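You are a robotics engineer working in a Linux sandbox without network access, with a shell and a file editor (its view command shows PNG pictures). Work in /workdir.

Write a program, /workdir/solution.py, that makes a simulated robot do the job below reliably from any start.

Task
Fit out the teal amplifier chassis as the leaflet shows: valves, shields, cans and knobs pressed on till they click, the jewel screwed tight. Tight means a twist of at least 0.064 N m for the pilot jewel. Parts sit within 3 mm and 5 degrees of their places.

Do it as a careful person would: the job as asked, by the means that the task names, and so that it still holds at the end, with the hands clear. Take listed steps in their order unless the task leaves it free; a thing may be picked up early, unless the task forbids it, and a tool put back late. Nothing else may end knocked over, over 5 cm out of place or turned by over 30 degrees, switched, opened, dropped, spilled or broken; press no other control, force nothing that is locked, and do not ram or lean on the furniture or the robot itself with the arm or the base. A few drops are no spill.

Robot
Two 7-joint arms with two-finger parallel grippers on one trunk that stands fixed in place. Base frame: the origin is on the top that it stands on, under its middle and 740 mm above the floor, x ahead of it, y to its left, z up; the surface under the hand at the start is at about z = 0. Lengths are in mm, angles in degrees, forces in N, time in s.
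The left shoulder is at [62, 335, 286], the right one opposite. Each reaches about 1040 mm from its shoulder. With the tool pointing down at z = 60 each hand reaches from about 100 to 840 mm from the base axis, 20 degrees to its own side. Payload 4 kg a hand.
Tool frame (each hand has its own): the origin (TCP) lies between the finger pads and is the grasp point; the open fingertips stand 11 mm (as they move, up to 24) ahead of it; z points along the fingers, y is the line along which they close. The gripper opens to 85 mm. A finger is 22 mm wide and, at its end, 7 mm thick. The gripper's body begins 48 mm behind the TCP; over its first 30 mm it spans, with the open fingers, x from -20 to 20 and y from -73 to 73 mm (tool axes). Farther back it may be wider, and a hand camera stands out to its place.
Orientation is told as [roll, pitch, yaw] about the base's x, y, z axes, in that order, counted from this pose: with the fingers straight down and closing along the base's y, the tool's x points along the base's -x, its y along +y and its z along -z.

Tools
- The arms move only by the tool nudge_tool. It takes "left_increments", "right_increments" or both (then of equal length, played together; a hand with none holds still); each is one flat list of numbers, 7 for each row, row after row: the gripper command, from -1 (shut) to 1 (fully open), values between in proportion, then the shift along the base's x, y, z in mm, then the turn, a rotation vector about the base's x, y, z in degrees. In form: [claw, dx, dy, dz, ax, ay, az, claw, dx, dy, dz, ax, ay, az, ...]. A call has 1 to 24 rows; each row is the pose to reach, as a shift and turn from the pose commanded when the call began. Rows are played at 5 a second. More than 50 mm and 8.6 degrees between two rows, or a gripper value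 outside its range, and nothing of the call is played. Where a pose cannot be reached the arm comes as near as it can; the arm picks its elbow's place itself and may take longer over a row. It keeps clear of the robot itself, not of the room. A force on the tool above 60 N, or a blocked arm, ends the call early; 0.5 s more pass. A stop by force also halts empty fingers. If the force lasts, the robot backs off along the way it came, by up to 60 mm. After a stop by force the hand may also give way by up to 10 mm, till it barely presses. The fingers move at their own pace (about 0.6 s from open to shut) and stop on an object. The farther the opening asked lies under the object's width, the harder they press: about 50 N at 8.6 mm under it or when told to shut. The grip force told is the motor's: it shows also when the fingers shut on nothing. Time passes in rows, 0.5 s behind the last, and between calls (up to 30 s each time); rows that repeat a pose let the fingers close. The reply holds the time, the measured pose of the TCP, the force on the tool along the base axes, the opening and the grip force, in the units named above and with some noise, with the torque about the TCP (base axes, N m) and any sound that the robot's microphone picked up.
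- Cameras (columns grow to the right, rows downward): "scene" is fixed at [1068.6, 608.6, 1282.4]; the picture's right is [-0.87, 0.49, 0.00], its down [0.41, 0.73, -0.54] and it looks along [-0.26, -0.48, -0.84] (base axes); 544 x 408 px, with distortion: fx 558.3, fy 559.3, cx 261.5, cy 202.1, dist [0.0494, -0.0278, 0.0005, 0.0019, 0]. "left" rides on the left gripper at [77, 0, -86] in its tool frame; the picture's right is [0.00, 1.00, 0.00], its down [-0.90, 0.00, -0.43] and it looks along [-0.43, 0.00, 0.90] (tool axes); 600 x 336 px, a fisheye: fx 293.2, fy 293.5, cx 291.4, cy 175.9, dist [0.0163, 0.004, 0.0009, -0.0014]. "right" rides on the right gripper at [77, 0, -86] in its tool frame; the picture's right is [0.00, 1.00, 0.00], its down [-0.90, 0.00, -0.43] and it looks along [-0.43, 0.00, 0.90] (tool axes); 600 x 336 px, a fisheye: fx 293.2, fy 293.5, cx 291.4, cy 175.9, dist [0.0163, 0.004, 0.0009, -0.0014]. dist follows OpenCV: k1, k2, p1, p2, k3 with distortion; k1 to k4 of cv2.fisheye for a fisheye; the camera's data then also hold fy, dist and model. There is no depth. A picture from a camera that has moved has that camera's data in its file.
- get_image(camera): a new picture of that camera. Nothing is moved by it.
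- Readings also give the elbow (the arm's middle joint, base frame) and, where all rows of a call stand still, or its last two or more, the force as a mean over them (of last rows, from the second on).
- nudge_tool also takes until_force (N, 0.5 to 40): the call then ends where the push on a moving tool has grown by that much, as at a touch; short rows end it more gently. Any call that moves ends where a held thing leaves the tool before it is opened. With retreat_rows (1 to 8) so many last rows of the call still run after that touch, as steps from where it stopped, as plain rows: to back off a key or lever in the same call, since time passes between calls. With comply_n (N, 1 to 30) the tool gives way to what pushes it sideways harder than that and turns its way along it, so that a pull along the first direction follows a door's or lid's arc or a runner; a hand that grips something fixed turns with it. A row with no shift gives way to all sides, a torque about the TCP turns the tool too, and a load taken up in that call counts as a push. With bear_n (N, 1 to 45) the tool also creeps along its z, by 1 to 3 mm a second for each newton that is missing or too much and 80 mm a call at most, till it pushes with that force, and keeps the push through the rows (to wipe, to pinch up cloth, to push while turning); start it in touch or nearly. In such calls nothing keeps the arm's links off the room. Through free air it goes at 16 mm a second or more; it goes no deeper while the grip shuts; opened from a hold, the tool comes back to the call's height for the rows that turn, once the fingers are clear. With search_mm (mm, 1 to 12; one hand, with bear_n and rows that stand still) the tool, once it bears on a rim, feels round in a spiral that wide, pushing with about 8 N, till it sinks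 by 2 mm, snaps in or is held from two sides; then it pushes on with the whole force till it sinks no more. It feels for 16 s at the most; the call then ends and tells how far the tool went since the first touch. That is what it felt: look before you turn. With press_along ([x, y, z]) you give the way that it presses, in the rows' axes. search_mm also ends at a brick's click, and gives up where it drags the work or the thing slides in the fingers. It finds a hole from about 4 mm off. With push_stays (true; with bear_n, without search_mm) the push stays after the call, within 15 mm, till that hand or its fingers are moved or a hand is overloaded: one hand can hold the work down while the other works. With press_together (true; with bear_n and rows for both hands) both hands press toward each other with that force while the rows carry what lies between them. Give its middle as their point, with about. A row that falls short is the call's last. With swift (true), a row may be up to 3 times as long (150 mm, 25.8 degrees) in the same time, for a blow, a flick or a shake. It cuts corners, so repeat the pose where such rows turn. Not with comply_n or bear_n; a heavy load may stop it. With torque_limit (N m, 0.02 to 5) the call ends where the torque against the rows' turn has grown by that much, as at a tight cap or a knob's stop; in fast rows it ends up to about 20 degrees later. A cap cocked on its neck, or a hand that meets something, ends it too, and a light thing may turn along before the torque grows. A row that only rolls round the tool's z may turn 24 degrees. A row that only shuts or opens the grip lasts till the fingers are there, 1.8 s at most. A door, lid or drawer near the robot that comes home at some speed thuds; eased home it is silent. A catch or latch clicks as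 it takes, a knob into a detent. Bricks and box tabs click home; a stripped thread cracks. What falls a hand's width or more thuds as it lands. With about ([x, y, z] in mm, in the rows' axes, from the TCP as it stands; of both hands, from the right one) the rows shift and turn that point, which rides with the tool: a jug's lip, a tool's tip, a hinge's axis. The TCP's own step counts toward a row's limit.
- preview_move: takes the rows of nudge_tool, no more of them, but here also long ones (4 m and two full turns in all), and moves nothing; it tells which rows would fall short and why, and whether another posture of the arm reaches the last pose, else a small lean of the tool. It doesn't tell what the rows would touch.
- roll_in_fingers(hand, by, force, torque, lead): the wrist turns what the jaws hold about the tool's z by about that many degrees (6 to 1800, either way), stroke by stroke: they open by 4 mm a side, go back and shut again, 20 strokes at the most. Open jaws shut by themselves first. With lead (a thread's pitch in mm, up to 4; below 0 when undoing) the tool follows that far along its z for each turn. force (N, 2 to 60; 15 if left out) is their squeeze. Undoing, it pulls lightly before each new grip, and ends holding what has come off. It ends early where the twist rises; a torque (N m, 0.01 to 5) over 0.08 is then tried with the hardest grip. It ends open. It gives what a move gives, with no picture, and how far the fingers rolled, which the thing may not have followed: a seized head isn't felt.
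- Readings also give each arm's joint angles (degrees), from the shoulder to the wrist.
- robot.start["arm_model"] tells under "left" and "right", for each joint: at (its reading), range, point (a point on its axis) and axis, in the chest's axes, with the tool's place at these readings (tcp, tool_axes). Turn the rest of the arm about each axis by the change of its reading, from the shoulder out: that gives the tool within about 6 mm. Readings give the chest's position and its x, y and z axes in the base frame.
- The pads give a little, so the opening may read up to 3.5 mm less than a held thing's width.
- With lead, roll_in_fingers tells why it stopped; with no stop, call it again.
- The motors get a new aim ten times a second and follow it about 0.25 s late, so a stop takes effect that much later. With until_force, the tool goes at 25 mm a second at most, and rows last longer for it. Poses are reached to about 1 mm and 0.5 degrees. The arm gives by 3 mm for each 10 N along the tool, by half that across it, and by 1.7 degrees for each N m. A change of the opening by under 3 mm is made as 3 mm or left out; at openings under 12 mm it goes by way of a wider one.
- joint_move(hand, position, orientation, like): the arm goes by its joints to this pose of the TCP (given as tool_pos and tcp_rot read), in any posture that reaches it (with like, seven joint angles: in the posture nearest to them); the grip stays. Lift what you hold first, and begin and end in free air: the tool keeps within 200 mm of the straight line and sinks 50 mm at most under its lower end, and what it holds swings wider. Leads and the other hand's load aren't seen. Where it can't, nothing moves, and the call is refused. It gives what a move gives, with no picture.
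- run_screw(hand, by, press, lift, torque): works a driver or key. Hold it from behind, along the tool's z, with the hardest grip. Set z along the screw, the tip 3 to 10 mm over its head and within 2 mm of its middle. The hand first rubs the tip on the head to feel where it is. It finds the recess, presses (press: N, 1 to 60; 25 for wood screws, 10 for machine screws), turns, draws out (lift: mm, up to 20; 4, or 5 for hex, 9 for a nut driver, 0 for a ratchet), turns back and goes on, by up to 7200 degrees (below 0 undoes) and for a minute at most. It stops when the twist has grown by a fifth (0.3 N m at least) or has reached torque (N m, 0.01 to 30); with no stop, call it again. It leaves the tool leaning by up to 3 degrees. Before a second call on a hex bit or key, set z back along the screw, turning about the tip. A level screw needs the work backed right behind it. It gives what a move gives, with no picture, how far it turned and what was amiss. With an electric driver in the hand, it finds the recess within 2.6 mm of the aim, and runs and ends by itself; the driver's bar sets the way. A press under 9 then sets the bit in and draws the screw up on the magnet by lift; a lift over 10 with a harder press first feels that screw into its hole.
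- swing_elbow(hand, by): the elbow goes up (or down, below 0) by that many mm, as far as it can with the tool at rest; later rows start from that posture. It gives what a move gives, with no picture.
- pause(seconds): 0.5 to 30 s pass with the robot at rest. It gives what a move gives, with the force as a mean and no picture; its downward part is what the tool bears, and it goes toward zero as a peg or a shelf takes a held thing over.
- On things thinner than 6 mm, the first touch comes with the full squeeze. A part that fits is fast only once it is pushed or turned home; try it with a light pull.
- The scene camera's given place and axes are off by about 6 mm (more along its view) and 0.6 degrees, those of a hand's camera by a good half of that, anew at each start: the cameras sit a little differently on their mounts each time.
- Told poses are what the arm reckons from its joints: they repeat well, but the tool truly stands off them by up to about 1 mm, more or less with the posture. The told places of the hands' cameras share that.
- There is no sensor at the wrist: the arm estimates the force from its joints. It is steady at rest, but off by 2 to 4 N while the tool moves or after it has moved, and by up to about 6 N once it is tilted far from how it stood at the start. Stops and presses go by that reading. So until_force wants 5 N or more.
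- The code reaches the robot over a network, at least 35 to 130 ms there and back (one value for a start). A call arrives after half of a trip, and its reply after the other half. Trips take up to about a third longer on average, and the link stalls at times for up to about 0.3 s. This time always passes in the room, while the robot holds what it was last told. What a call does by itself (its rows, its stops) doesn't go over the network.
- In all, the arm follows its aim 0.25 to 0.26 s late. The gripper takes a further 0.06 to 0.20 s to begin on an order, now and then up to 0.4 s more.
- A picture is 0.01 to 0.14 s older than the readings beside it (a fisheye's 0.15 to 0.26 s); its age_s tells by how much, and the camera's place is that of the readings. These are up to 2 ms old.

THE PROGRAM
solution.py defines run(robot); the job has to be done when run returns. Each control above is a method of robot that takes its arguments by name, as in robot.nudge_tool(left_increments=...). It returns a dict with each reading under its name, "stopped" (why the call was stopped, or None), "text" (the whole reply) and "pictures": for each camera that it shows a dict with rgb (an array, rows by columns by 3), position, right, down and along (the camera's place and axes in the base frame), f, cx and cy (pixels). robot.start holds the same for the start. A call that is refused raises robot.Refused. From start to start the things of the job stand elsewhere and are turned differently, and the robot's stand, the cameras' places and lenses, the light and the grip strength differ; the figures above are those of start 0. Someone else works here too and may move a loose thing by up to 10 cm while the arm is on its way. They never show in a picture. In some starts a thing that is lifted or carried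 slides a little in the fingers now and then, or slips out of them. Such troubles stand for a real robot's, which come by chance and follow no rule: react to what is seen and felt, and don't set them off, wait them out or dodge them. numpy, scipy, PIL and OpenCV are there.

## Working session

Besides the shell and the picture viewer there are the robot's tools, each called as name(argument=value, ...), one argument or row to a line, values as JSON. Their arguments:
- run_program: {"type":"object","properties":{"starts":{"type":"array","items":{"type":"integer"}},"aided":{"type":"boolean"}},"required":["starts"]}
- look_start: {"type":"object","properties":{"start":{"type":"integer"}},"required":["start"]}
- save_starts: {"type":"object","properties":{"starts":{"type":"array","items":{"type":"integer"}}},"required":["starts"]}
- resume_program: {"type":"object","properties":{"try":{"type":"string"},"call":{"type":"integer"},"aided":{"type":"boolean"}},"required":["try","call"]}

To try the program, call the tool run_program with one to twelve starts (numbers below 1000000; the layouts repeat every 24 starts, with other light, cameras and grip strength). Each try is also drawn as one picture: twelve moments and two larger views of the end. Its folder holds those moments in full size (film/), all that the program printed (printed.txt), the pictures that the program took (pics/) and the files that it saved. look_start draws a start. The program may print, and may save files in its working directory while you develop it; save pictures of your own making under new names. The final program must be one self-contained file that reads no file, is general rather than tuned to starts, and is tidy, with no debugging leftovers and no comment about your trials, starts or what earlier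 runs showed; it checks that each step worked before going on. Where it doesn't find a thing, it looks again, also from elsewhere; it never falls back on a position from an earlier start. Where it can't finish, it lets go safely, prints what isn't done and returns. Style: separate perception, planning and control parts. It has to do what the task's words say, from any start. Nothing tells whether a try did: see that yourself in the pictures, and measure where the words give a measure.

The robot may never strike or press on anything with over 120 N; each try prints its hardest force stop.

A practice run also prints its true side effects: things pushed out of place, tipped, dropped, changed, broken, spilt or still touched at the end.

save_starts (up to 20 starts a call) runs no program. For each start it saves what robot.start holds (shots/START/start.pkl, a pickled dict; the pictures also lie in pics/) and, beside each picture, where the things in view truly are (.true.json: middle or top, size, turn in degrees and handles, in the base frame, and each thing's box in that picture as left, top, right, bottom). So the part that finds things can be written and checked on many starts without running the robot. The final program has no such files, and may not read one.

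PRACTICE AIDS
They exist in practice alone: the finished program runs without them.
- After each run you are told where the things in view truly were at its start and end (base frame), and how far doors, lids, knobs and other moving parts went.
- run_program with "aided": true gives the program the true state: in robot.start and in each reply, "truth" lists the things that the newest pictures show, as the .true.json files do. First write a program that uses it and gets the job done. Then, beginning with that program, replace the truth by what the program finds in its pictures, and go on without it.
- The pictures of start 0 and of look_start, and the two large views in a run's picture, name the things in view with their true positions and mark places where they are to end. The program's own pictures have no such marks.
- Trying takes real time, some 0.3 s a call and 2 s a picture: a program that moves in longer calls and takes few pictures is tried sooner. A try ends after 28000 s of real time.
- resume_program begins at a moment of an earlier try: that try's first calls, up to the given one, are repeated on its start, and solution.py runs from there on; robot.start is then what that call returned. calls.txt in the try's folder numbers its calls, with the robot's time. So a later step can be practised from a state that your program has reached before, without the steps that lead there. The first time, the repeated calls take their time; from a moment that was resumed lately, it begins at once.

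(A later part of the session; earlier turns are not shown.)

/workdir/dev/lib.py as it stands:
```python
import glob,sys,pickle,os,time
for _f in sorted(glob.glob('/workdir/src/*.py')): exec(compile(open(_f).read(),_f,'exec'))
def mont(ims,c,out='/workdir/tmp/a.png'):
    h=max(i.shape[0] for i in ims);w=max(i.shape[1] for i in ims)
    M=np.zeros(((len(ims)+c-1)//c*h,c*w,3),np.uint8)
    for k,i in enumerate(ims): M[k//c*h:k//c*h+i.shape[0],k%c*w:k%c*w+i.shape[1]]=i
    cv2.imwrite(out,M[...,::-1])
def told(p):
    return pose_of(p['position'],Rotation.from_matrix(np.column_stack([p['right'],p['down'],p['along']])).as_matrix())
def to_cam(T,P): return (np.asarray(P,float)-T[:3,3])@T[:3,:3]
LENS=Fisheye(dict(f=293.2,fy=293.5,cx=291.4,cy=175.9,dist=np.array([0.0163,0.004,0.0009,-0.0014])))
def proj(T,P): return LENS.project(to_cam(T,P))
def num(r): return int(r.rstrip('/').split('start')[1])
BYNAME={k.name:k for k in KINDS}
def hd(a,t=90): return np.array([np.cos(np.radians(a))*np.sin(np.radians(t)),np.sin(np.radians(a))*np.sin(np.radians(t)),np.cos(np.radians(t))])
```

```bash
cd /workdir; cat src/b4_fit.py src/b5_bench.py src/c_kinematics.py
```

```text
def fit_outlines(build, spread, views, reaches=(6, 2.5)):
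    """Fit the values, from zero, for which the bodies of build(values) match the outlines in the views.

    The spread tells how far each value is expected to be from zero. Returns the values and
    the number of outline points that they explain.
    """
    values, explained = np.zeros(len(spread)), 0
    for reach in reaches:
        traced = [[view.outline_near(body, reach) for view in views] for body in build(values)]
        count = sum(len(rays) for per_view in traced for rays in per_view)

        def misfit(trial):
            bodies, poses = build(trial), [view.pose for view in views]
            gaps = [outline_gap(body, np.repeat([pose[:3, 3] for pose in poses], [len(rays) for rays in per_view], axis=0),
                                np.concatenate([rays @ pose[:3, :3].T for rays, pose in zip(per_view, poses)]))
                    for body, per_view in zip(bodies, traced)]
            gaps = np.concatenate(gaps) / (reach / 5)
            return np.concatenate([np.sign(gaps) * np.sqrt(np.log1p(gaps ** 2)) * reach / 5, trial / spread])

        if count < 8:
            return values, 0
        result = least_squares(misfit, values, x_scale=spread, ftol=1e-3, max_nfev=12)
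        values, explained = result.x, int(np.sum(abs(result.fun[:count]) < 0.7))
    build(values)
    return values, explained


def fit_body(body, views, spread=(6, 6, 6, 20, 20), **options):
    """A body fitted to its outlines, and the number of points that it explains."""
    frame = frame_along(body.axis)

    def build(values):
        return [Body(body.kind, body.centre + values[:3], unit(frame @ [*np.radians(values[3:]), 1]))]

    values, explained = fit_outlines(build, np.array(spread, float), views, **options)
    return build(values)[0], explained


def meeting_point(sightings):
    """The point nearest to the sightings' rays, and its largest distance from one of them."""
    across = np.array([np.eye(3) - np.outer(s.ray, s.ray) for s in sightings])
    eyes = np.array([s.view.eye for s in sightings])
    point = np.linalg.lstsq(across.sum(axis=0), np.einsum("nij,nj->i", across, eyes), rcond=None)[0]
    return point, np.linalg.norm(np.einsum("nij,nj->ni", across, point - eyes), axis=1).max()


def match_sightings(sightings):
    """Group the sightings of one thing from different views, the best borne out groups first."""
    eyes, rays = np.array([s.view.eye for s in sightings]), np.array([s.ray for s in sightings])
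    shares = unit([s.cells for s in sightings])
    groups = []
    for i, j in itertools.combinations(range(len(sightings)), 2):
        if shares[i] @ shares[j] < 0.4 or sightings[i].view is sightings[j].view or angle_between(rays[i], rays[j]) < 10:
            continue
        point, miss = meeting_point([sightings[i], sightings[j]])
        if miss < 5 and 0 < point[2] < 125:
            misses = np.linalg.norm(np.cross(point - eyes, rays), axis=1)
            near = [k for k in np.argsort(-misses) if misses[k] < 8 and shares[k] @ (shares[i] + shares[j]) > 0.6]
            group = list({sightings[k].view: k for k in near}.values())
            groups.append((np.sum(1 - misses[group] / 12) - max(point[2] - 35, 0) / 200, group))
    free, result = set(range(len(sightings))), []
    for _, group in sorted(groups, reverse=True):
        if len(group) > 1 and free.issuperset(group):
            free -= set(group)
            result.append([sightings[k] for k in group])
    return result


def body_from(group, views):
    """The body that a group of sightings shows; its `sureness` tells how clear it is which end is its foot."""
    kind = KINDS[int(np.argmax(sum(s.cells for s in group)))]
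    centre, voted = meeting_point(group)[0], sum(s.axis for s in group)
    start = Body(kind, centre, unit(voted))
    if np.linalg.norm(voted) < 0.75 * len(group):
        trials = [start] + [Body(kind, centre, turn(UP, yaw)[:, 0]) for yaw in range(0, 180, 20)]
        start = max(trials, key=lambda trial: sum(len(view.outline_near(trial, 2.5, 1000)) for view in views))
    body, explained = fit_body(start, views)
    if body.axis @ voted < 0:
        body, explained = fit_body(Body(kind, body.centre, -body.axis), views)
    body.sureness, body.evidence = float(body.axis @ voted), explained
    return body


def find_layout(template, views):
    """The level pose in which most of a template's bodies are sighted, and how many of them are."""
    heights = {body.kind: body.centre[2] for body in template}
    sightings = [s for view in views for s in view.sightings if s.kind in heights and s.ray[2] < -0.45]
    if len(sightings) < 2:
        return None, 0
    points = np.array([s.at_height(heights[s.kind])[:2] for s in sightings])
    own = np.array([body.centre[:2] for body in template])
    alike = np.array([[s.kind is body.kind for body in template] for s in sightings])
    best = (0, None, None)
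    for yaw in range(0, 360, 2):
        origins = (points[:, None] - own @ turn(UP, yaw)[:2, :2].T)[alike]
        support = np.maximum(1 - np.sum((origins[:, None] - origins) ** 2, axis=-1) / 14 ** 2, 0)
        k = np.argmax(support.sum(axis=1))
        if support[k].sum() > best[0]:
            best = (support[k].sum(), level_pose(*np.average(origins, 0, support[k]), yaw), support[k] > 0)
    return best[1], len(set(np.nonzero(alike)[1][best[2]]))


def fit_layout(pose, template, views, cameras=(), reaches=(8, 4, 2)):
    """Refine a template's level pose and, with it, the mounts of some cameras. Also returns the points explained."""
    mounts = [camera.mount for camera in cameras]

    def build(values):
        for k, camera in enumerate(cameras):
            camera.mount = mounts[k] @ small_pose(values[3 + 6 * k:9 + 6 * k])
        return [body.moved(pose @ level_pose(*values[:3])) for body in template]

    values, explained = fit_outlines(build, np.array([5, 5, 2] + [4, 4, 4, 0.6, 0.6, 0.6] * len(cameras)), views, reaches)
    return pose @ level_pose(*values[:3]), explained


def centred_in_hand(body, tool):
    """A body in the tool's frame, once the closing fingers have drawn it to their middle."""
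    local = body.moved(np.linalg.inv(tool))
    return Body(body.kind, local.centre * [1, 0, 1], unit(local.axis * [1, 0, 1]))


def find_held(expected, view, tool):
    """The part between the fingers in the tool's frame, where it may have slid or swung; None if it doesn't show."""
    pivot, across = expected.centre - expected.axis * (expected.axis @ (expected.centre - [0, 0, 12])), np.cross([0, 1, 0], expected.axis)

    def build(values):
        swing = turn([0, 1, 0], values[2])
        centre = pivot + swing @ (expected.centre - pivot) + values[0] * expected.axis + values[1] * across
        return [Body(expected.kind, centre + [0, values[3], 0], swing @ expected.axis).moved(tool)]

    values, explained = fit_outlines(build, np.array([1.0, 0.4, 1.0, 0.3]), [view], (8, 4, 2))
    held = build(values)[0].moved(np.linalg.inv(tool))
    return Body(held.kind, held.centre * [1, 0, 1], held.axis, evidence=explained) if explained > 15 else None


def settle(body, views):
    """A body that nearly stands or lies on the table, the board or the deck is taken to do so exactly."""
    for level in (0, BOARD_TOP, DECK_TOP):
        spot = (*body.centre[:2], level)
        for ideal, turns in ((standing(body.kind, spot), 0.01), (lying(body.kind, spot, heading_of(body.axis)), 10)):
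            if abs(ideal.centre[2] - body.centre[2]) < 2.2 and angle_between(ideal.axis, body.axis) < 3 + 500 / body.kind.length:
                fitted = fit_body(ideal, views, (3, 3, 0.01, 0.01, turns), reaches=(2.5,))[0]
                return Body(body.kind, fitted.centre, fitted.axis, body.sureness, body.evidence)
    return body


def find_leaflet(views):
    """The box of the leaflet, which leans back from an edge on the table."""
    shares = np.array(list(itertools.product([0], *[(-1.12, -0.92, -0.4, 0, 0.4, 0.92, 1.12)] * 2)))
    signs = np.where(abs(shares).max(axis=1) < 1, 1, -1)
    lean = pose_of(np.zeros(3), turn([0, 1, 0], -LEAFLET_LEAN)) @ pose_of(UP * LEAFLET_HALF[2], np.eye(3))
    trials = np.array(list(itertools.product(range(150, 850, 40), range(-400, 401, 50), range(-80, 81, 10))), float)
    for step in (12, 4, 1.5, 0):
        poses = level_pose(*trials.T) @ lean
        points, votes = apply(poses, shares * LEAFLET_HALF), 0
        for view in views:
            chance, shown = view.sample(view.chance_of("leaflet"), points)
            votes = votes + (shown * (chance - 0.3 * (signs > 0))) @ signs
        trials = trials[np.argmax(votes)] + np.array(list(itertools.product(range(-3, 4), repeat=3))) * [step, step, step / 4]
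    return [(poses[np.argmax(votes)], LEAFLET_HALF)] if votes.max() > 12 else []


def find_cloth(views):
    """Boxes, layer upon layer, round the space that the views show to be filled with cloth."""
    columns = np.array(list(itertools.product(range(60, 1000, 15), range(-700, 700, 15))), np.float32)
    boxes = []
    for height in range(15, 230, 30):
        points = np.column_stack([columns, np.full(len(columns), height)])
        chances, shown = np.array([view.sample(view.chance_of("cloth"), points) for view in views]).transpose(1, 0, 2)
        columns = columns[(chances * shown).sum(axis=0) > np.maximum(0.75 * shown.sum(axis=0), 1.3)]
        if len(columns) < 5:
            break
        middle, size, yaw = cv2.minAreaRect(columns)
        boxes.append((pose_of((*middle, height), turn(UP, yaw)), (*np.add(size, 24) / 2, 22)))
    return boxes


class Bench:
    """What is known of the workplace: the poses of chassis and board, the scenery, the loose things and the fitted parts."""

    def __init__(self):
        self.chassis = self.board = None
        self.scenery, self.loose, self.fitted = [], [], []

    def seat(self, place):
        return place.seated.moved(self.chassis)

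    def landmarks(self):
        """What shows at each of the chassis' places, in its own frame."""
        return list({**MOUNTS, **{place.xy: place.seated for place in self.fitted}}.values())

    def chassis_boxes(self):
        return [(self.chassis @ pose_of(middle, np.eye(3)), half) for middle, half in CHASSIS_BOXES]

    def obstacles(self, without=None, floor=True):
        boxes = self.chassis_boxes() + self.scenery
        if floor:
            boxes += [(pose_of((0, 0, LEAD_THICKNESS - 500), np.eye(3)), (2000, 2000, 500)),
                      (shifted(self.board, UP * BOARD_HALF[2]), BOARD_HALF)]
        bodies = [body.moved(self.chassis) for body in self.landmarks()] + [ring.moved(self.board) for ring in BOARD_RINGS]
        return Obstacles(boxes, bodies + [body for body in self.loose if body is not without])

    def locate(self, views):
        """Find the chassis, the board and the scenery in views of the whole bench. False if one of the first two is missing."""
        (chassis, landmarks), (board, rings) = find_layout(self.landmarks(), views), find_layout(BOARD_RINGS, views)
        if landmarks < 7 or rings < 4:
            return False
        self.chassis = fit_layout(chassis, self.landmarks(), views)[0]
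        self.board = fit_layout(board, BOARD_RINGS, views)[0]
        self.scenery = find_leaflet(views) + find_cloth(views)
        return True

    def _backing(self, body, views):
        """For each view that shows a body's place, how well it bears the body out."""
        points = body.at(np.array([0.3, 0.5, 0.7]) * body.kind.length)
        screen, result = Obstacles(self.chassis_boxes() + self.scenery), []
        for view in views:
            chance, shown = view.sample(view.part_chance if body.kind in PART_KINDS else view.chance_of(body.kind), points)
            sight = body.centre + np.arange(15, 150, 8)[:, None] * unit(view.eye - body.centre)
            if shown[1] and screen.distances(sight, 0).min() > 0:
                result.append(chance[shown].mean())
        return result

    def update(self, views):
        """Take in the loose things that the views show, and forget those that they show to be gone. Returns the former."""
        sightings = [s for view in views for s in view.sightings
                     if s.kind in (*PART_KINDS, LEAD_PLUG) and np.linalg.norm(s.at_height(60) - view.eye) < view.range]
        taken = [self.seat(place) for place in self.fitted]
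        found = []
        for group in match_sightings(sightings):
            body = settle(body_from(group, [s.view for s in group]), [s.view for s in group])
            backing = self._backing(body, views)
            if body.evidence > 30 and backing and np.mean(backing) > 0.55 and not any(map(body.overlaps, taken + found)):
                found.append(body)
        for old in self.loose:
            for body in filter(old.overlaps, found):
                if body.kind is old.kind:
                    body.sureness += np.clip(old.sureness, 0, 0.7) * (body.axis @ old.axis)
                    body.axis, body.sureness = np.copysign(1, body.sureness) * body.axis, abs(body.sureness)
        kept = [(old, self._backing(old, views)) for old in self.loose if not any(map(old.overlaps, found))]
        self.loose = found + [old for old, backing in kept if len(backing) < 2 or max(backing) > 0.5]
        return found


# ======================================================================================
# Planning
# ======================================================================================

SHOULDERS = {"left": np.array([61.0, 333.0, 286.0]), "right": np.array([61.0, -333.0, 286.0])}
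UPPER_ARM, FOREARM, WRIST_TO_TCP = 421.0, 314.3, 309.5
LONGEST_REACH = 728.0


class Posture:
    """The elbow-up posture of an arm for one tool pose or many."""

    def __init__(self, side, poses):
        z = poses[..., :3, 2]
        self.wrist = poses[..., :3, 3] - WRIST_TO_TCP * z
        span = self.wrist - SHOULDERS[side]
        self.reach = np.linalg.norm(span, axis=-1)
        along = np.minimum((UPPER_ARM ** 2 - FOREARM ** 2 + self.reach ** 2) / (2 * self.reach), UPPER_ARM)
        level = unit(np.cross(UP, span))
        self.elbow = (SHOULDERS[side] + along[..., None] * unit(span)
                      + np.sqrt(UPPER_ARM ** 2 - along ** 2)[..., None] * np.cross(unit(span), level))
        forearm = unit(self.wrist - self.elbow)
        hinge = unit(np.cross(forearm, z))
        back = -poses[..., :3, 1]
        self.stoop = np.degrees(np.arcsin(dot(self.elbow - SHOULDERS[side], np.cross(level, UP)) / UPPER_ARM))
        self.across = -np.sign(SHOULDERS[side][1]) * poses[..., 1, 3]
        self.bend = angle_between(forearm, z)
        self.swing = np.degrees(np.arctan2(dot(np.cross(level, hinge), forearm), dot(level, hinge)))
        self.twist = np.degrees(np.arctan2(dot(np.cross(hinge, back), z), dot(hinge, back)))

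    @property
    def ease(self):
        """Distance from the nearest limit, in degrees or thirds of a centimetre; below 0 is out of reach."""
        return np.min([(LONGEST_REACH - self.reach) / 3, (self.reach - 300) / 3, (330 - self.across) / 3, self.stoop - 14,
                       113 - self.bend, self.bend - 18, 125 - abs(self.swing), 168 - abs(self.twist)], axis=0)


def hand_spheres(opening, held=None):
    """Spheres (x, y, z, radius) in the tool frame that fill the fingers, the rest of the hand and what it holds."""
    tip, half = tip_ahead(opening), opening / 2
    finger = [(x, half + y, tip - 0.5, 0.5) for x in (-10.5, 0, 10.5) for y in (0.5, 6.5)]
    finger += [(x, half + 3.5, tip - back, 3.5) for x in (-7.5, 0, 7.5) for back in (4, 11, 18, 26, 34)]
    finger += [(x, half + 9.5, tip - back, 3.5) for x in (-6, 6) for back in (11, 20, 30)]
    finger += [(x, half + 7, tip - 45, 7) for x in (-10, 10)] + [(x, half + 19, tip - 48, 7) for x in (-6, 6)]
    knuckle, rocker = np.array([half + 19, tip - 48]), np.array([50 + opening / 7.5, -66 - opening / 4])
    finger += [(0, *(knuckle + share * (rocker - knuckle)), 8) for share in (0.25, 0.5, 0.75, 1)]
    finger += [(x, (half + 7) * (1 - share) + 13 * share, (tip - 45) * (1 - share) - 80 * share, 7)
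               for x in (-12, 12) for share in (0.25, 0.5)]
    rest = [(0, y, -69, 21) for y in (-20, 0, 20)] + [(0, y, -92, 21) for y in (-26, 26)]
    rest += [(0, 0, -z, 40) for z in (128, 160, 195)] + [(0, 0, -z, 47) for z in (235, 275, 310)]
    rest += [(-46, y, -z, 13) for y in (-9, 9) for z in (95, 116)] + [(52, 0, -118, 13)]
    rest += [(x, y, -z, 14) for y in (-6, 6) for x, z in ((73, 102), (84, 96), (80, 114), (91, 108))]
    rest += [(66, y, -157, 19) for y in (-30, 0, 30)]
    spheres = finger + [(x, -y, z, r) for x, y, z, r in finger] + [(x, y, z, r + 4) for x, y, z, r in rest]
    if held:
        radius, length = held.kind.radius, held.kind.length
        spheres += [(*centre, radius) for centre in held.at(np.linspace(0.6 * radius, length - 0.6 * radius, 7))]
    return np.array(spheres)


def arm_gap(side, poses, spheres, obstacles, enough=15.0):
    """For each tool pose, the least distance of the hand's spheres and of the forearm from the obstacles."""
    posture = Posture(side, poses)
    forearm = posture.wrist[..., None, :] + np.arange(0.2, 0.9, 0.2)[:, None] * (posture.elbow - posture.wrist)[..., None, :]
    return np.minimum(obstacles.gap(poses, spheres, enough), obstacles.distances(forearm, 62, enough).min(axis=-1))
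```

```bash
cd /workdir; cat src/d1_routes.py src/d2_grasps.py src/d3_planner.py src/e_control.py
```

```text
def split_turn(rotation):
    """A tool's orientation as a lean from straight down (a rotation vector) after a turn about the vertical."""
    z = rotation[:, 2]
    lean = unit(np.cross(-UP, z)) * angle_between(-UP, z)
    level = Rotation.from_rotvec(-lean, degrees=True).as_matrix() @ rotation @ TOOL_DOWN
    return lean, heading_of(level[:, 0])


def glide(start, goal, step=12.0, extra_turns=0):
    """Poses from start (left out) to goal in a straight line, with so many whole extra turns about the vertical."""
    (lean_a, yaw_a), (lean_b, yaw_b) = split_turn(start[:3, :3]), split_turn(goal[:3, :3])
    yaw = wrap(yaw_b - yaw_a) + 360 * extra_turns
    shift = goal[:3, 3] - start[:3, 3]
    count = int(np.ceil(max(np.linalg.norm(shift) / step, np.hypot(yaw, 1.15 * np.linalg.norm(lean_b - lean_a)) / 2.4, 1)))
    share = np.arange(1, count + 1) / count
    leans = Rotation.from_rotvec(lean_a + share[:, None] * (lean_b - lean_a), degrees=True).as_matrix()
    return pose_of(start[:3, 3] + share[:, None] * shift, leans @ turn(UP, yaw_a + share * yaw) @ TOOL_DOWN)


def within_reach(side, poses, reach=LONGEST_REACH):
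    """The poses, drawn level toward the shoulder till the wrist is within some reach of it."""
    span = Posture(side, poses).wrist - SHOULDERS[side]
    level = span * (1 - UP)
    excess = np.linalg.norm(level, axis=-1) - np.sqrt(np.maximum(reach ** 2 - span[..., 2] ** 2, 0))
    return shifted(poses, -unit(level) * np.maximum(excess, 0)[..., None])


def twists_along(side, poses, twist):
    """The last joint's angle along a path that begins with it at `twist`."""
    return twist + np.cumsum(wrap(np.diff(Posture(side, poses).twist, prepend=twist)))


def legs_through(side, corners, twist):
    """Glides from corner to corner that turn the way round that the last joint allows, and that joint's angles."""
    legs, twists = [], [twist]
    for start, goal in itertools.pairwise(corners):
        turns = round(twists_along(side, glide(start, goal), twists[-1])[-1] / 360)
        legs.append(within_reach(side, glide(start, goal, extra_turns=turns)))
        twists.extend(twists_along(side, legs[-1], twists[-1]))
    return legs, np.array(twists)


def plan_route(side, start, goal, twist, spheres, obstacles):
    """Legs of a free way from start to goal, as low as may be: up, across and down. None if there is none.

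    Where the straight way across strains the arm, the route passes a point halfway with the tool upright.
    """
    ends = np.array([start, goal])
    needed = arm_gap(side, ends, spheres, obstacles) - 0.5
    enough_ease, routes = min(Posture(side, ends).ease.min(), 0) - 2, []
    for detour, rise in itertools.product((False, True), (0, 25, 50, 80, 120, 170, 230, 300)):
        corners = list(shifted(ends, UP * np.maximum(ends[:, 2, 3].min() + rise - ends[:, 2, 3], 0)[:, None]))
        if detour:
            across = np.concatenate(legs_through(side, corners, twist)[0])
            middle = across[len(across) // 2]
            corners.insert(1, within_reach(side, pose_of(middle[:3, 3], turn(UP, split_turn(middle[:3, :3])[1]) @ TOOL_DOWN), 640))
        legs, twists = legs_through(side, [start, *corners, goal], twist)
        path = np.concatenate(legs)
        away = np.linalg.norm(path[:, None, :3, 3] - ends[:, :3, 3], axis=-1)
        if np.all(arm_gap(side, path, spheres, obstacles) >= np.minimum((needed + np.maximum(away - 40, 0) / 8).min(axis=1), 12)):
            routes.append((min(Posture(side, path).ease.min(), 172 - abs(twists[1:]).max()), legs))
            if routes[-1][0] > enough_ease:
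                break
    return max(routes, key=lambda route: route[0])[1] if routes else None


def camera_aimed(target, direction, distance, yaw):
    """The tool pose whose camera sees the target from a direction, at the middle of the picture's free part."""
    rotation = turn(UP, yaw) @ TOOL_DOWN
    sight = rotation @ CAMERA_IN_TOOL[:3, :3] @ unit([0, -0.12, 1])
    lean = unit(np.cross(sight, -direction)) * angle_between(sight, -direction)[..., None]
    rotation = Rotation.from_rotvec(lean, degrees=True).as_matrix() @ rotation
    return pose_of(target + np.asarray(distance)[..., None] * direction - rotation @ CAMERA_IN_TOOL[:3, 3], rotation)


def plan_look(side, start, target, wanted, distance, spheres, obstacles, used=()):
    """A tool pose near `start` that shows the target from about the wanted direction, and not from a used one.

    Returns the pose, the direction and the camera's distance, or None.
    """
    azimuth, slant, yaw, stretch = np.array(list(itertools.product(range(0, 360, 20), (8, 22, 36, 48), range(0, 360, 30), (1, 1.25)))).T
    directions = turn(UP, azimuth) @ turn([0, 1, 0], slant) @ UP
    poses = camera_aimed(target, directions, distance * stretch, yaw)
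    turning = np.linalg.norm(turn_vector(poses[:, :3, :3] @ start[:3, :3].T), axis=1)
    cost = angle_between(directions, wanted) + turning / 10 + 60 * (stretch - 1) + angle_between(poses[:, :3, 2], -UP) / 8
    for direction in used:
        cost += 3 * np.maximum(32 - angle_between(directions, direction), 0)
    order = np.argsort(cost)
    order = order[Posture(side, poses[order]).ease > 5]
    for batch in np.array_split(order, 8):
        ends = np.linspace(0.15, 0.9, 12)[:, None] * distance * directions[batch, None]
        free = (arm_gap(side, poses[batch], spheres, obstacles) > 13) & (obstacles.distances(target + ends, 0).min(axis=1) > -8)
        if free.any():
            best = batch[np.argmax(free)]
            return poses[best], directions[best], distance * stretch[best]
    return None


ROLLS = pose_of(np.zeros(3), turn(UP, np.arange(0, 360, 15)))
HOVER = 45.0
SLIM_MARGIN, WIDE_MARGIN = 6.0, 16.0


@functools.cache
def grips_of(kind):
    """Tool poses in a part's frame that hold it across its axis, and how firm and balanced each hold is."""
    lean, height, past = np.array(list(itertools.product(range(-165, 181, 15), np.linspace(*kind.hold, 7), (-1, 2, 5, 10)))).T
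    rotations, tip = turn([0, 1, 0], lean) @ TOOL_DOWN, tip_ahead(kind.width)
    grips = pose_of(UP * (height - kind.length / 2)[:, None] - rotations[:, :, 2] * (tip - past)[:, None], rotations)
    heights = np.arange(*kind.hold) + 0.5 - kind.length / 2
    line = apply(np.linalg.inv(grips), heights[:, None] * UP)
    touched = (abs(line[..., 0]) < PAD_HALF_WIDTH - 1) & (line[..., 2] < tip - 1) & (line[..., 2] > tip - PAD_LENGTH)
    length = touched.sum(axis=1)
    offset = abs(touched @ heights) / np.maximum(length, 1)
    room = Obstacles(bodies=[Body(kind, np.zeros(3))]).gap(grips, hand_spheres(2 * kind.radius + SLIM_MARGIN))
    usable = (length >= 7) & (room > 1.5)
    return grips[usable], (4 * np.minimum(length / min(20, len(heights) - 4), 1) - offset / 12)[usable]


def slim_opening(kind):
    return 2 * kind.radius + SLIM_MARGIN


def widest_opening(kind, pose, obstacles):
    """The widest useful opening for which the hand is about as clear as it can be."""
    openings = 2 * kind.radius + np.linspace(WIDE_MARGIN + 6, SLIM_MARGIN, 7)
    gaps = np.array([obstacles.gap(pose, hand_spheres(opening), 4) for opening in openings])
    return openings[np.argmax(gaps > gaps.max() - 0.8)]


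class Holds:
    """How well each arm can hold a body in its place with each of some grips, and the tool poses for that."""

    def __init__(self, body, grips, obstacles, hover=HOVER, sides=tuple(SHOULDERS), least_gap=1.2):
        self.body, self.merit, self.poses = body, {}, {}
        poses = body.frame @ ROLLS[:, None] @ grips
        lean, slant = angle_between(poses[..., :3, 2], -UP), abs(poses[..., 2, 1])
        ease = {side: np.minimum(Posture(side, poses).ease, Posture(side, shifted(poses, UP * hover)).ease) for side in sides}
        left = (lean < 68) & (slant < 0.72) & (np.max(list(ease.values()), axis=0) > 0)
        slim, gaps = hand_spheres(slim_opening(body.kind)), np.zeros((2,) + lean.shape)
        left[left] = obstacles.gap(poses[left], slim[slim[:, 3] < 1], 2) > least_gap
        gaps[0, left] = obstacles.gap(poses[left], slim, 4)
        left &= gaps[0] > least_gap
        wide = hand_spheres(2 * body.kind.radius + WIDE_MARGIN)
        gaps[1, left] = obstacles.gap(poses[left], wide[wide[:, 3] < 4], 4)
        for side in sides:
            able = left & (ease[side] > 0)
            able[able] = arm_gap(side, poses[able], wide[-1:], obstacles, 2) > least_gap
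            merit = gaps[0] / 2.5 + np.maximum(gaps[1], 0) / 4 + np.minimum(ease[side], 15) / 8 - (lean / 45) ** 2 - 5 * slant
            merit[~able] = -np.inf
            self.merit[side], self.poses[side] = merit.max(axis=0), poses[merit.argmax(axis=0), np.arange(len(grips))]

    def link(self, other, bonus=0):
        """The best way to carry the body from this place to the other's: (merit, side, grip's number)."""
        totals = {side: merit + other.merit[side] + bonus for side, merit in self.merit.items()}
        return max((total.max(), side, int(total.argmax())) for side, total in totals.items())


def tool_for(held, goal, tool):
    """The tool pose, turned as little as may be from the present one, that brings a held body to a goal."""
    axis = tool[:3, :3] @ held.axis
    rotation = turn(np.cross(axis, goal.axis), angle_between(axis, goal.axis)) @ tool[:3, :3]
    return pose_of(goal.centre - rotation @ held.centre, rotation)


@dataclass
class Move:
    """One arm takes a part by a grasp and carries it to a goal: its seat on the chassis, or a stop on the board."""
    merit: float
    side: str
    part: Body
    grasp: np.ndarray
    goal: Body
    final: bool


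def hover_for(place):
    """How high over its seat a part is clear of what it goes on."""
    return 66.0 if place.kind is SHIELD else 22.0


class Planner:
    """Chooses the next move. A part that cannot go straight to its seat is first stood up, or laid down another way."""

    GOOD_MERIT = 9.0
    COST_OF_STOP = 3.0

    def __init__(self, bench):
        self.bench = bench
        self.chance = np.random.default_rng(0)

    def free_spots(self, part, near, room, count):
        """Well spaced points on the board with some room round them: the roomy ones and those near a point first."""
        grid = apply(self.bench.board, [(x, y, BOARD_TOP) for x in range(-135, 136, 15) for y in range(-345, 346, 15)])
        free = self.bench.obstacles(part, floor=False).distances(grid + 6 * UP, 0, room + 35)
        cost = np.where(free > room, np.linalg.norm(grid - near, axis=1) / 8 - free, np.inf)
        spots = []
        while len(spots) < count and np.isfinite(cost.min()):
            spots.append(grid[np.argmin(cost)])
            cost[np.linalg.norm(grid - spots[-1], axis=1) < 60] = np.inf
        return spots

    def upright_stops(self, part, near):
        return [standing(part.kind, spot) for spot in self.free_spots(part, near, part.kind.radius + 12, 8)]

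    def lying_stops(self, part, near):
        """Places to lay a part, with its foot toward each of some headings."""
        spots = self.free_spots(part, near, part.kind.length / 2 + 10, 5)
        return [lying(part.kind, spot, heading) for spot in spots for heading in (180, 120, 240, 60, 300, 0)]

    def move_for(self, part, place, doubt=0.0):
        """The first move of the best chain that brings a part to a place, or None. Doubt varies the choice of grip."""
        obstacles, seat = self.bench.obstacles(part), self.bench.seat(place)
        grips, firmness = grips_of(part.kind)
        firmness = firmness + doubt * self.chance.standard_normal(len(grips))
        here = Holds(part, grips, obstacles)
        if max(merit.max() for merit in here.merit.values()) == -np.inf:
            return None
        targets = [Holds(seat, grips, obstacles, hover_for(place) + 10)]

        def move_to(target, cost):
            merit, side, grip = here.link(target, firmness)
            return Move(merit - cost, side, part, here.poses[side][grip], target.body, cost == 0)

        best, near = move_to(targets[0], 0), (part.centre + seat.centre) / 2
        for tier, stops in enumerate((self.upright_stops, self.lying_stops), 1):
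            if best.merit > self.GOOD_MERIT - (tier - 1) * 2 * self.COST_OF_STOP:
                break
            onward = list(targets)
            for stop in stops(part, near):
                there = Holds(stop, grips, obstacles)
                outlook = max(there.link(target, firmness)[0] for target in onward)
                if outlook > -np.inf:
                    targets.append(there)
                    cost = tier * self.COST_OF_STOP + max(self.GOOD_MERIT - outlook, 0)
                    best = max(best, move_to(there, cost), key=lambda move: move.merit)
                    if best.merit > self.GOOD_MERIT - tier * self.COST_OF_STOP:
                        break
        return best if best.merit > -np.inf else None


# ======================================================================================
# Control
# ======================================================================================

class Setback(Exception):
    """A step that did not go as planned."""


class Arm:
    """One arm with its gripper and its camera. `held` is the part in its fingers, in the tool's frame."""

    TOUCH = 8.0
    GIVE = 0.15

    def __init__(self, robot, side):
        self.robot, self.side, self.reply = robot, side, robot.start
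        self.camera = Camera()
        self.opening, self.held = FULL_OPENING, None

    def reading(self, name):
        return self.reply[f"{self.side}_{name}"]

    @property
    def pose(self):
        rotation = Rotation.from_euler("xyz", self.reading("tcp_rot"), degrees=True).as_matrix() @ TOOL_DOWN
        return pose_of(self.reading("tool_pos"), rotation)

    @property
    def twist(self):
        """The last joint's angle, counted about the tool's z."""
        model = self.robot.start["arm_model"][self.side]
        sense = np.sign(np.dot(model["axis"][6], model["tool_axes"][2]))
        return sense * self.reading("joint angles")[6]

    @property
    def spheres(self):
        return hand_spheres(max(self.reading("width"), self.opening), self.held)

    def heard(self, sound):
        return any(line.startswith("heard") and sound in line for line in self.reply["text"].splitlines())

    def is_at(self, goal, distance=2.0, angle=1.5):
        offset = np.linalg.inv(goal) @ self.pose
        return np.linalg.norm(offset[:3, 3]) < distance and np.linalg.norm(turn_vector(offset[:3, :3])) < angle

    def view(self, distance):
        picture = self.robot.get_image(camera=self.side)["pictures"][self.side]
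        return View(picture, self.camera, self.reading("width"), distance)

    def play(self, poses, **options):
        """Play poses as rows. False if the robot stopped before their end."""
        for first in range(0, len(poses), 24):
            chunk, here = np.asarray(poses[first:first + 24]), self.pose
            rows = np.column_stack([np.full(len(chunk), 2 * self.opening / FULL_OPENING - 1), chunk[:, :3, 3] - here[:3, 3],
                                    turn_vector(chunk[:, :3, :3] @ here[:3, :3].T)])
            self.reply = self.robot.nudge_tool(**{f"{self.side}_increments": rows.ravel().tolist()}, **options)
            if self.reply["stopped"] or not self.is_at(chunk[-1], 10, 1.3) and first + 24 < len(poses):
                return False
        return True

    def follow(self, legs):
        """Go briskly along legs of a route, with a short rest at each corner."""
        return self.play([pose for leg in legs for pose in [*leg[::-3][::-1], leg[-1]]])

    def raise_elbow(self):
        """Routes are planned for the elbow at its highest, from which it drifts as the tool moves."""
        sag = Posture(self.side, self.pose).elbow[2] - self.reading("elbow")[2]
        if sag > 15:
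            with contextlib.suppress(self.robot.Refused):
                self.reply = self.robot.swing_elbow(hand=self.side, by=float(sag))

    def rise(self, height):
        return self.follow([within_reach(self.side, glide(self.pose, shifted(self.pose, UP * height), 6))])

    def feel_to(self, goal, step=4.0, force=TOUCH):
        """Go straight to a pose but stop at a touch. Returns how far short of it the tool is."""
        self.play(glide(self.pose, goal, step), until_force=force)
        return np.linalg.norm(self.pose[:3, 3] - goal[:3, 3])

    def set_opening(self, opening):
        self.opening = float(min(opening, FULL_OPENING))
        self.play([self.pose] * 2)

    def holds(self, kind):
        return kind.width - 6 < self.reading("width") < 2 * kind.radius + 3

    def press(self, depth, force):
        """Push straight down by some depth or up to a force. The arm gives twice as much along the tool as across it."""
        along = self.pose[:3, 2]
        give = self.GIVE * (force + 10) * (UP + along * along[2])
        self.feel_to(shifted(self.pose, -depth * UP - give), 1.5, force)

    def roll(self, angle, torque, lead):
        """Turn what lies between the fingers. True once the twist has risen to the torque."""
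        self.reply = self.robot.roll_in_fingers(hand=self.side, by=angle, force=20, torque=torque, lead=lead)
        self.opening = self.reading("width")
        return "torque asked" in (self.reply["stopped"] or "")
```

```bash
cd /workdir; cat src/f_job.py; cat dev/wrap.py dev/aid.py dev/lg.py
```

```text
# ======================================================================================
# The job
# ======================================================================================

ABOVE_EVERYTHING = Obstacles([(pose_of((0, 0, 268), np.eye(3)), (2000, 2000, 4))])
SURVEY_DISTANCE, CLOSE_DISTANCE, HAND_DISTANCE = 385.0, 195.0, 135.0
TRIES_PER_PLACE = 8
# Where to feel for a mount's mouth: a honeycomb, wider across the fingers than along their closing, from its middle out.
FEELING_POINTS = sorted(((1.1 * (i + j % 2 / 2), 0.95 * j) for i in range(-5, 6) for j in range(-4, 5)),
                        key=lambda point: np.hypot(point[0], 1.3 * point[1]))[:37]


class Job:
    def __init__(self, robot):
        self.arms = {side: Arm(robot, side) for side in SHOULDERS}
        self.bench = Bench()
        self.planner = Planner(self.bench)
        self.inspected = []

    # Getting about and looking

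    def travel(self, arm, goal, obstacles):
        for _ in range(3):
            legs = plan_route(arm.side, arm.pose, goal, arm.twist, arm.spheres, obstacles)
            if legs is None:
                raise Setback("no free way")
            arm.follow(legs)
            arm.raise_elbow()
            if arm.held and not arm.holds(arm.held.kind):
                raise Setback("the part slipped out")
            if arm.is_at(goal):
                return
        raise Setback("the arm fell short")

    def park(self, arm, obstacles):
        outward = np.sign(SHOULDERS[arm.side][1])
        goal = pose_of((480, 560 * outward, 310), turn(UP, 180) @ TOOL_DOWN)
        if not arm.is_at(goal, 30, 180):
            self.travel(arm, goal, obstacles)

    def take_turn(self, side, obstacles):
        """The arm of one side, with the other out of its way."""
        for other in self.arms.values():
            if other.side != side:
                self.park(other, obstacles)
        return self.arms[side]

    def look(self, arm, wishes, distance, obstacles, spread=False):
        """Views for wishes of (target, direction to see it from, tool pose to stay near or None)."""
        views, used = [], []
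        for target, direction, like in wishes:
            like = arm.pose if like is None else like
            plan = plan_look(arm.side, like, target, direction, distance, arm.spheres, obstacles, used if spread else ())
            if plan:
                with contextlib.suppress(Setback):
                    self.travel(arm, plan[0], obstacles)
                    views.append(arm.view(plan[2]))
                    used.append(plan[1])
        return views

    def survey(self, obstacles):
        """Views of the whole bench from high above, each arm taking its own side."""
        views = []
        for side in SHOULDERS:
            arm, outward = self.take_turn(side, obstacles), np.sign(SHOULDERS[side][1])
            arm.set_opening(FULL_OPENING)
            across = np.array([60, 240, 420]) * outward
            targets = [np.array([x, y, 0]) for row, x in enumerate((770, 600, 440, 300)) for y in across[::(-1) ** (row + 1)]]
            like = pose_of(np.zeros(3), turn(UP, 180) @ TOOL_DOWN)
            views += self.look(arm, [(target, UP, like) for target in targets], SURVEY_DISTANCE, obstacles)
        return views

    def calibrate(self):
        """Close views of the chassis from all round, which tell its pose and how the cameras sit on the hands."""
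        views, obstacles = [], self.bench.obstacles()
        for side in reversed(SHOULDERS):
            wishes = [(apply(self.bench.chassis, [(x, 10, DECK_TOP)])[0], turn(UP, 2 * yaw) @ unit([0.5, 0, 1]),
                       pose_of(np.zeros(3), turn(UP, yaw) @ TOOL_DOWN))
                      for x, yaw in zip((-80, 60, -30, 90, -80, 30), range(55, 306, 50))]
            views += self.look(self.take_turn(side, obstacles), wishes, CLOSE_DISTANCE, obstacles)
        cameras = [arm.camera for arm in self.arms.values()]
        self.bench.chassis = fit_layout(self.bench.chassis, self.bench.landmarks(), views, cameras, (12, 6, 3, 1.5))[0]
        return views

    def get_to_know_bench(self):
        views = self.survey(ABOVE_EVERYTHING)
        if not self.bench.locate(views):
            raise Setback("the chassis is not in sight")
        self.bench.update(views)
        close_views = self.calibrate()
        chassis, self.bench.loose = self.bench.chassis, []
        self.bench.locate(views)
        self.bench.chassis = chassis
        self.bench.update(views + close_views)

    def inspect(self, side, part):
        """Look closely at a part from three sides, two of them toward its ends."""
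        obstacles = self.bench.obstacles()
        arm = self.take_turn(side, obstacles)
        level = frame_along(part.axis)[:, 1]
        lengthwise = np.cross(level, UP)
        slant = 1.1 if part.kind is SHIELD and part.tilt > 45 else 0.55
        directions = [unit(UP + slant * lengthwise), unit(UP + 0.3 * level), unit(UP - slant * lengthwise)]
        views = self.look(arm, [(part.centre, direction, None) for direction in directions], CLOSE_DISTANCE, obstacles, True)
        self.inspected += [body for body in self.bench.update(views) if np.linalg.norm(body.centre - part.centre) < 50]
        if part in self.bench.loose:
            self.bench.loose.remove(part)

    # Handling parts

    def check_held(self, arm):
        """Look at how the part sits in the fingers."""
        view = arm.view(HAND_DISTANCE)
        if not arm.holds(arm.held.kind):
            raise Setback("the part slipped out")
        seen = find_held(arm.held, view, arm.pose)
        if seen and np.linalg.norm(seen.at(0) - arm.held.at(0)) > 3:
            arm.held = seen
        return view

    def pick(self, move):
        part, obstacles = move.part, self.bench.obstacles(move.part)
        arm = self.take_turn(move.side, self.bench.obstacles())
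        self.travel(arm, shifted(move.grasp, UP * HOVER), self.bench.obstacles())
        arm.set_opening(widest_opening(part.kind, move.grasp, obstacles))
        view = arm.view(HAND_DISTANCE + HOVER)
        seen, explained = fit_body(part, [view], (0.5, 0.5, 0.1, 0.3, 0.6))
        if explained < 12 or np.linalg.norm(seen.centre - part.centre) > 3.5:
            raise Setback("the part is not where it was")
        if arm.feel_to(move.grasp) > 3:
            raise Setback("something is in the fingers' way")
        arm.set_opening(0)
        if not arm.holds(part.kind):
            raise Setback("the fingers missed the part")
        arm.held = centred_in_hand(part, arm.pose)
        self.bench.loose.remove(part)
        arm.rise(HOVER)
        self.check_held(arm)
        return arm

    def carry_over(self, arm, goal, hover):
        """Bring the held part to a height over a goal, in the goal's attitude."""
        obstacles = self.bench.obstacles()
        holds = Holds(goal, np.linalg.inv(arm.held.frame)[None], obstacles, hover, (arm.side,), -1.0)
        if holds.merit[arm.side][0] == -np.inf:
            raise Setback("the part cannot be set down there from this grip")
        self.travel(arm, shifted(holds.poses[arm.side][0], UP * hover), obstacles)

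    def let_go(self, arm):
        part = arm.held.moved(arm.pose)
        arm.set_opening(widest_opening(part.kind, arm.pose, self.bench.obstacles()))
        arm.held = None
        arm.rise(HOVER)
        return part

    def set_down(self, arm, goal):
        self.carry_over(arm, goal, 20)
        self.check_held(arm)
        target = tool_for(arm.held, goal, arm.pose)
        arm.follow([glide(arm.pose, shifted(target, UP * 8))])
        arm.feel_to(shifted(target, UP * -2), 1.5)
        part = self.let_go(arm)
        self.bench.loose.append(Body(goal.kind, part.centre, goal.axis, 1.0))

    def line_up(self, arm, place):
        """Bring the held part over its place. Returns the tool pose in which it would be seated."""
        self.carry_over(arm, self.bench.seat(place), hover_for(place))
        view = self.check_held(arm)
        return tool_for(arm.held, self.bench.seat(place), arm.pose)

    def touch_down(self, arm, seated, start):
        """Lower the part from a height toward a seated pose. Returns the height over that pose at which it touches."""
        arm.play([*glide(arm.pose, shifted(arm.pose, UP * (seated[2, 3] + start - arm.pose[2, 3]))), *[shifted(seated, UP * start)] * 2])
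        arm.feel_to(shifted(seated, -2 * UP), 2.0)
        return arm.pose[2, 3] - seated[2, 3]

    def find_mouth(self, arm, seated, rim):
        """Touch down at points round the aim, and yield wherever the part sinks below its mount's rim."""
        across = np.cross(seated[:3, 1], UP)
        heights, tried = {}, set()
        for x, y in FEELING_POINTS:
            point = shifted(seated, x * unit(across) + y * unit(np.cross(UP, across)))
            heights[x, y] = self.touch_down(arm, point, max([rim + 1.5, *heights.values()]) + 2.5)
            level = max(heights.values()) if len(heights) > 1 else rim
            lowest = min(set(heights) - tried, key=heights.get)
            if arm.heard("snap") or heights[lowest] < level - 1.0:
                tried.add(lowest)
                if lowest != (x, y) and not arm.heard("snap"):
                    self.touch_down(arm, shifted(seated, lowest[0] * unit(across) + lowest[1] * unit(np.cross(UP, across))), level + 2.5)
                yield
        arm.rise(rim + 10)

    def press_on(self, arm, place, seated):
        for _ in itertools.islice(self.find_mouth(arm, seated, place.rim), 3):
            for force in (28, 40):
                if not arm.heard("snap"):
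                    arm.press(6, force)
            if arm.heard("snap"):
                self.let_go(arm)
                return
        arm.rise(hover_for(place))
        raise Setback("the part did not click")

    def screw_on(self, arm, place, seated):
        for _ in self.find_mouth(arm, seated, place.rim):
            arm.held = None
            for _ in range(12):
                if arm.roll(180, 0.08, 1.25):
                    arm.rise(HOVER)
                    return
            break
        raise Setback("the jewel did not come tight")

    def recover(self):
        """After a setback: put down what is still held, and free the hands."""
        for arm in self.arms.values():
            if arm.held and arm.holds(arm.held.kind):
                part = arm.held.moved(arm.pose)
                for stop in self.planner.upright_stops(part, part.centre) + self.planner.lying_stops(part, part.centre):
                    with contextlib.suppress(Setback):
                        self.set_down(arm, stop)
                        break
            elif arm.pose[2, 3] < 200:
                arm.held = None
                arm.set_opening(max(arm.reading("width") + 8, 30))
                arm.rise(HOVER)
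        self.inspected = []

    # The leaflet's steps

    def fill(self, place):
        """Fit the right part at a place, by as many moves as it takes."""
        setbacks = 0
        for _ in range(5 * TRIES_PER_PLACE):
            parts = [part for part in self.bench.loose if part.kind is place.kind]
            moves = [move for part in parts if (move := self.planner.move_for(part, place, 0.5 * setbacks))]
            try:
                if not moves:
                    self.bench.update(self.survey(self.bench.obstacles()))
                    raise Setback("no part is at hand")
                move = max(moves, key=lambda move: move.merit + 3 * (move.part in self.inspected))
                if move.part not in self.inspected:
                    self.inspect(move.side, move.part)
                    continue
                self.inspected = []
                arm = self.pick(move)
                if not move.final:
                    self.set_down(arm, move.goal)
                    continue
                (self.screw_on if place.kind is JEWEL else self.press_on)(arm, place, self.line_up(arm, place))
                self.bench.fitted.append(place)
                return True
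            except Setback as setback:
                print(f"{place.kind.name}: {setback}")
                self.recover()
                setbacks += 1
                if setbacks >= TRIES_PER_PLACE:
                    break
        return False

    def work(self):
        self.get_to_know_bench()
        for step in LEAFLET_STEPS:
            if not all([self.fill(place) for place in step]):
                break
        for arm in self.arms.values():
            self.park(arm, self.bench.obstacles())


def run(robot):
    job = Job(robot)
    job.work()
    missing = [place.kind.name for step in LEAFLET_STEPS for place in step if place not in job.bench.fitted]
    print("Not fitted: " + ", ".join(missing) if missing else "All parts are fitted.")
# ---- dev recorder ----
import pickle,traceback,inspect,time as _time
_run=run;LOG=[];PICS=[];CTX={}
def _r(v,n=1): return np.round(np.asarray(v,float),n).tolist()
def _stack(): return '>'.join(f.function for f in inspect.stack(0)[::-1] if f.function in Job.__dict__ and f.function not in('work','fill'))
class Rec:
    def __init__(s,robot): s.r=robot;s.start=robot.start;s.Refused=robot.Refused;s.n=0;s.last=robot.start
    def __getattr__(s,name):
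        def f(**k):
            r=getattr(s.r,name)(**k);s.n+=1;side=k.get('camera') or k.get('hand') or ('left' if 'left_increments' in k else 'right')
            e=dict(n=s.n,name=name,side=side,stack=_stack(),k=k,r={a:b for a,b in r.items() if a!='pictures'})
            job=CTX['job'];arm=job.arms[side]
            if name=='get_image':
                p=dict(r['pictures'][side]);p['jpg']=cv2.imencode('.jpg',p.pop('rgb')[...,::-1],[cv2.IMWRITE_JPEG_QUALITY,97,cv2.IMWRITE_JPEG_SAMPLING_FACTOR,cv2.IMWRITE_JPEG_SAMPLING_FACTOR_444])[1]
                b=lambda q:(q.kind.name,q.centre,q.axis,q.sureness,q.evidence)
                e.update(pic=p,tool=arm.pose,width=arm.reading('width'),mount=arm.camera.mount,held=b(arm.held) if arm.held else None,loose=[b(q) for q in job.bench.loose],chassis=job.bench.chassis,board=job.bench.board,scenery=job.bench.scenery,fitted=[(q.kind.name,q.xy) for q in job.bench.fitted])
            else: s.last=r
            LOG.append(e);return r
        return f
def say(*a): print(f"[{CTX['rec'].n} t{CTX['rec'].last['time']:.0f}]",*a)
def _truth(kind,centre):
    for e in LOG[::-1][:1]:
        c=[t for t in e['r'].get('truth',[]) if t['name']==kind.name]
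        if c: return min(c,key=lambda t:np.linalg.norm(t['centre']-centre))
def _wrap(cls,name,before=None,after=None):
    g=getattr(cls,name)
    def f(self,*a,**k):
        st=before(self,*a,**k) if before else None
        r=g(self,*a,**k)
        if after: after(self,r,st,*a,**k)
        return r
    setattr(cls,name,f)
def _err(b):
    t=_truth(b.kind,b.centre)
    return f"err {_r(b.centre-t['centre'])} tilt {b.tilt:.0f}/{t['tilt']}" if t else ''
def _pick(s,m):
    g=np.linalg.inv(m.part.frame)@m.grasp
    say('PICK',m.side,m.part.kind.name,_r(m.part.centre,0),_err(m.part),f"sure {m.part.sureness:.1f} lean {angle_between(m.grasp[:3,2],-UP):.0f} grip {angle_between(g[:3,2],-UP):.0f} merit {m.merit:.1f} ->",'SEAT' if m.final else ('UP' if m.goal.tilt<1 else 'LIE',_r(m.goal.centre,0)))
_wrap(Job,'pick',_pick)
_fh=find_held
def find_held(old,view,tool):
    h=_fh(old,view,tool)
    say('  held',_err(old.moved(tool)),'| seen',*(('foot moved',_r(h.at(0)-old.at(0)),f"{angle_between(h.axis,old.axis):.0f} ev {h.evidence}") if h else ()));return h
def _foot(arm): return _r(apply(np.linalg.inv(CTX['job'].bench.chassis),[arm.held.moved(arm.pose).at(0)])[0]) if arm.held else None
def _extra(arm): return [l for l in arm.reply['text'].splitlines() if l.startswith('heard') or 'first touch' in l or 'rolled' in l],(arm.reply['stopped'] or '')[:110]
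def _td(s,r,st,arm,seated,start):
    CTX.setdefault('td',[]).append(f"{_foot(arm)}{'S' if arm.heard('snap') else ''}".replace(' ',''))
def _flush(*a,**k):
    if CTX.get('td'): t=CTX.pop('td');say('  touches',len(t),*(t if len(t)<9 else t[:3]+['..']+t[-4:]))
_wrap(Job,'touch_down',None,_td)
_wrap(Arm,'press',_flush,lambda s,r,st,d,f:say('  press',f,'foot',_foot(s),_r(s.reading('force'),0),_extra(s)[0]))
_wrap(Arm,'rise',_flush)
_wrap(Arm,'roll',_flush,lambda s,r,st,*a,**k:say('  roll',_r(s.pose[:3,3]),*_extra(s)))
_wrap(Job,'recover',lambda s:say('  RECOVER',[(a.side,a.reply['stopped']) for a in s.arms.values() if a.reply['stopped']]))
_wrap(Job,'get_to_know_bench',None,lambda s,r,st:say('chassis',_r(s.bench.chassis[:2,3]),_r(heading_of(s.bench.chassis[:3,0])),len(s.bench.scenery),sorted(b.kind.name.split()[0][:3] for b in s.bench.loose)))
_wrap(Job,'__init__',None,lambda s,r,st,*a:CTX.update(job=s))
def run(robot):
    CTX['rec']=Rec(robot);t=_time.process_time()
    try: _run(CTX['rec'])
    except BaseException: print(traceback.format_exc())
    print('cpu',round(_time.process_time()-t),'calls',len(LOG),'pics',sum('pic' in e for e in LOG))
    pickle.dump(dict(log=LOG,start={k:v for k,v in robot.start.items() if k!='pictures'}),open('log.pkl','wb'))
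# ---- dev: truth corrects the perceived parts ----
_upd=Bench.update
def _update(s,views):
    old=list(s.loose);found=_upd(s,views);T={}
    for e in LOG[-3*len(views)-8:]:
        if 'pic' in e: T.update({(t['name'],*t['centre']):t for t in e['r'].get('truth',[])[1:]})
    T={k:t for k,t in T.items() if any((t['name'],*t['centre'])==(u['name'],*u['centre']) for e in [e for e in LOG if 'pic' in e][-len(views):] for u in e['r'].get('truth',[])[1:])}
    for t in T.values():
        kind=[k for k in KINDS if k.name==t['name']][0];c=np.array(t['centre'])
        if any(np.linalg.norm(s.seat(p).centre-c)<8 for p in s.fitted): continue
        near=[b for b in s.loose if np.linalg.norm(b.centre-c)<14];same=[b for b in near+old if b.kind is kind and np.linalg.norm(b.centre-c)<25]
        good=[b for b in near if b in found and b.kind is kind and np.linalg.norm(b.centre-c)<3 and abs(b.tilt-t['tilt'])<4]
        if good: b=good[0]
        else:
            A=[np.array([np.cos(h)*np.sin(k),np.sin(h)*np.sin(k),np.cos(k)]) for k in[np.radians(t['tilt'])] for h in (np.radians([t['yaw']+90,t['yaw']-90]) if abs(t['tilt']-90)<5 or not same else [np.radians(heading_of(same[0].axis))])]
            b=Body(kind,c,max(A,key=lambda a:a@same[0].axis) if same else A[0],1.,50);found.append(b)
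            s.loose=[q for q in s.loose if q not in near]+[b]
        if kind is SHIELD:
            k0=[a for n,p,a,_ in _SCENE if n==kind.name and np.linalg.norm(p-c)<5] or [q.axis for q in old if q.kind is kind and np.linalg.norm(q.centre-c)<25]
            if k0 and k0[0]@b.axis<0: b.axis=-b.axis
    return found
Bench.update=_update
import os
_SCENE=pickle.load(open('/workdir/tmp/scenes.pkl','rb'))[int(os.getcwd().split('start')[-1])%24]
"""lg.py run a b [text]: calls a..b of a recorded run"""
from lib import *
def tool(r,s): return pose_of(r[s+'_tool_pos'],Rotation.from_euler('xyz',r[s+'_tcp_rot'],degrees=True).as_matrix()@TOOL_DOWN)
def readlog(r):
    r=glob.glob(f'/workdir/runs/{r}*')[0] if not os.path.isdir(r) else r
    return pickle.load(open(r+'/log.pkl','rb'))
def rgb_of(e): return cv2.imdecode(e['pic']['jpg'],cv2.IMREAD_COLOR_RGB)
if __name__=='__main__':
    D=readlog(sys.argv[1]);a,b=int(sys.argv[2]),int(sys.argv[3]);last=D['start'];R=lambda v,n=0:np.round(v,n).astype(float if n else int).tolist()
    for e in D['log']:
        r=e['r'];s=e['side']
        if a<=e['n']<=b:
            if 'pic' in e: print(e['n'],s[0],'PIC',e['stack'])
            else:
                k=dict(e['k']);x=''
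                if s+'_increments' in k:
                    rows=np.reshape(k.pop(s+'_increments'),(-1,7));T=tool(last,s);G=pose_of(T[:3,3]+rows[-1,1:4],Rotation.from_rotvec(rows[-1,4:],degrees=True).as_matrix()@T[:3,:3]);N=tool(r,s);P=Posture(s,G)
                    x=f"rows {len(rows)} miss {R(N[:3,3]-G[:3,3],1)} {np.linalg.norm(turn_vector(N[:3,:3]@G[:3,:3].T)):.1f} model {R([P.reach,P.swing,P.bend,P.twist])}"
                print(e['n'],s[0],e['stack'].split('>')[-1],f"t{r['time']:.0f}",R(r[s+'_tool_pos'],1),R(r[s+'_tcp_rot']),x,'J',R(r[s+'_joint angles']),'F',R(r[s+'_force']),'w',r[s+'_width'],k or '',(r['stopped'] or '')[:150])
                if len(sys.argv)>4: print('   ',[l for l in r['text'].splitlines() if not l.startswith(('left_','right_','chest','time'))])
        if 'pic' not in e: last=r
```

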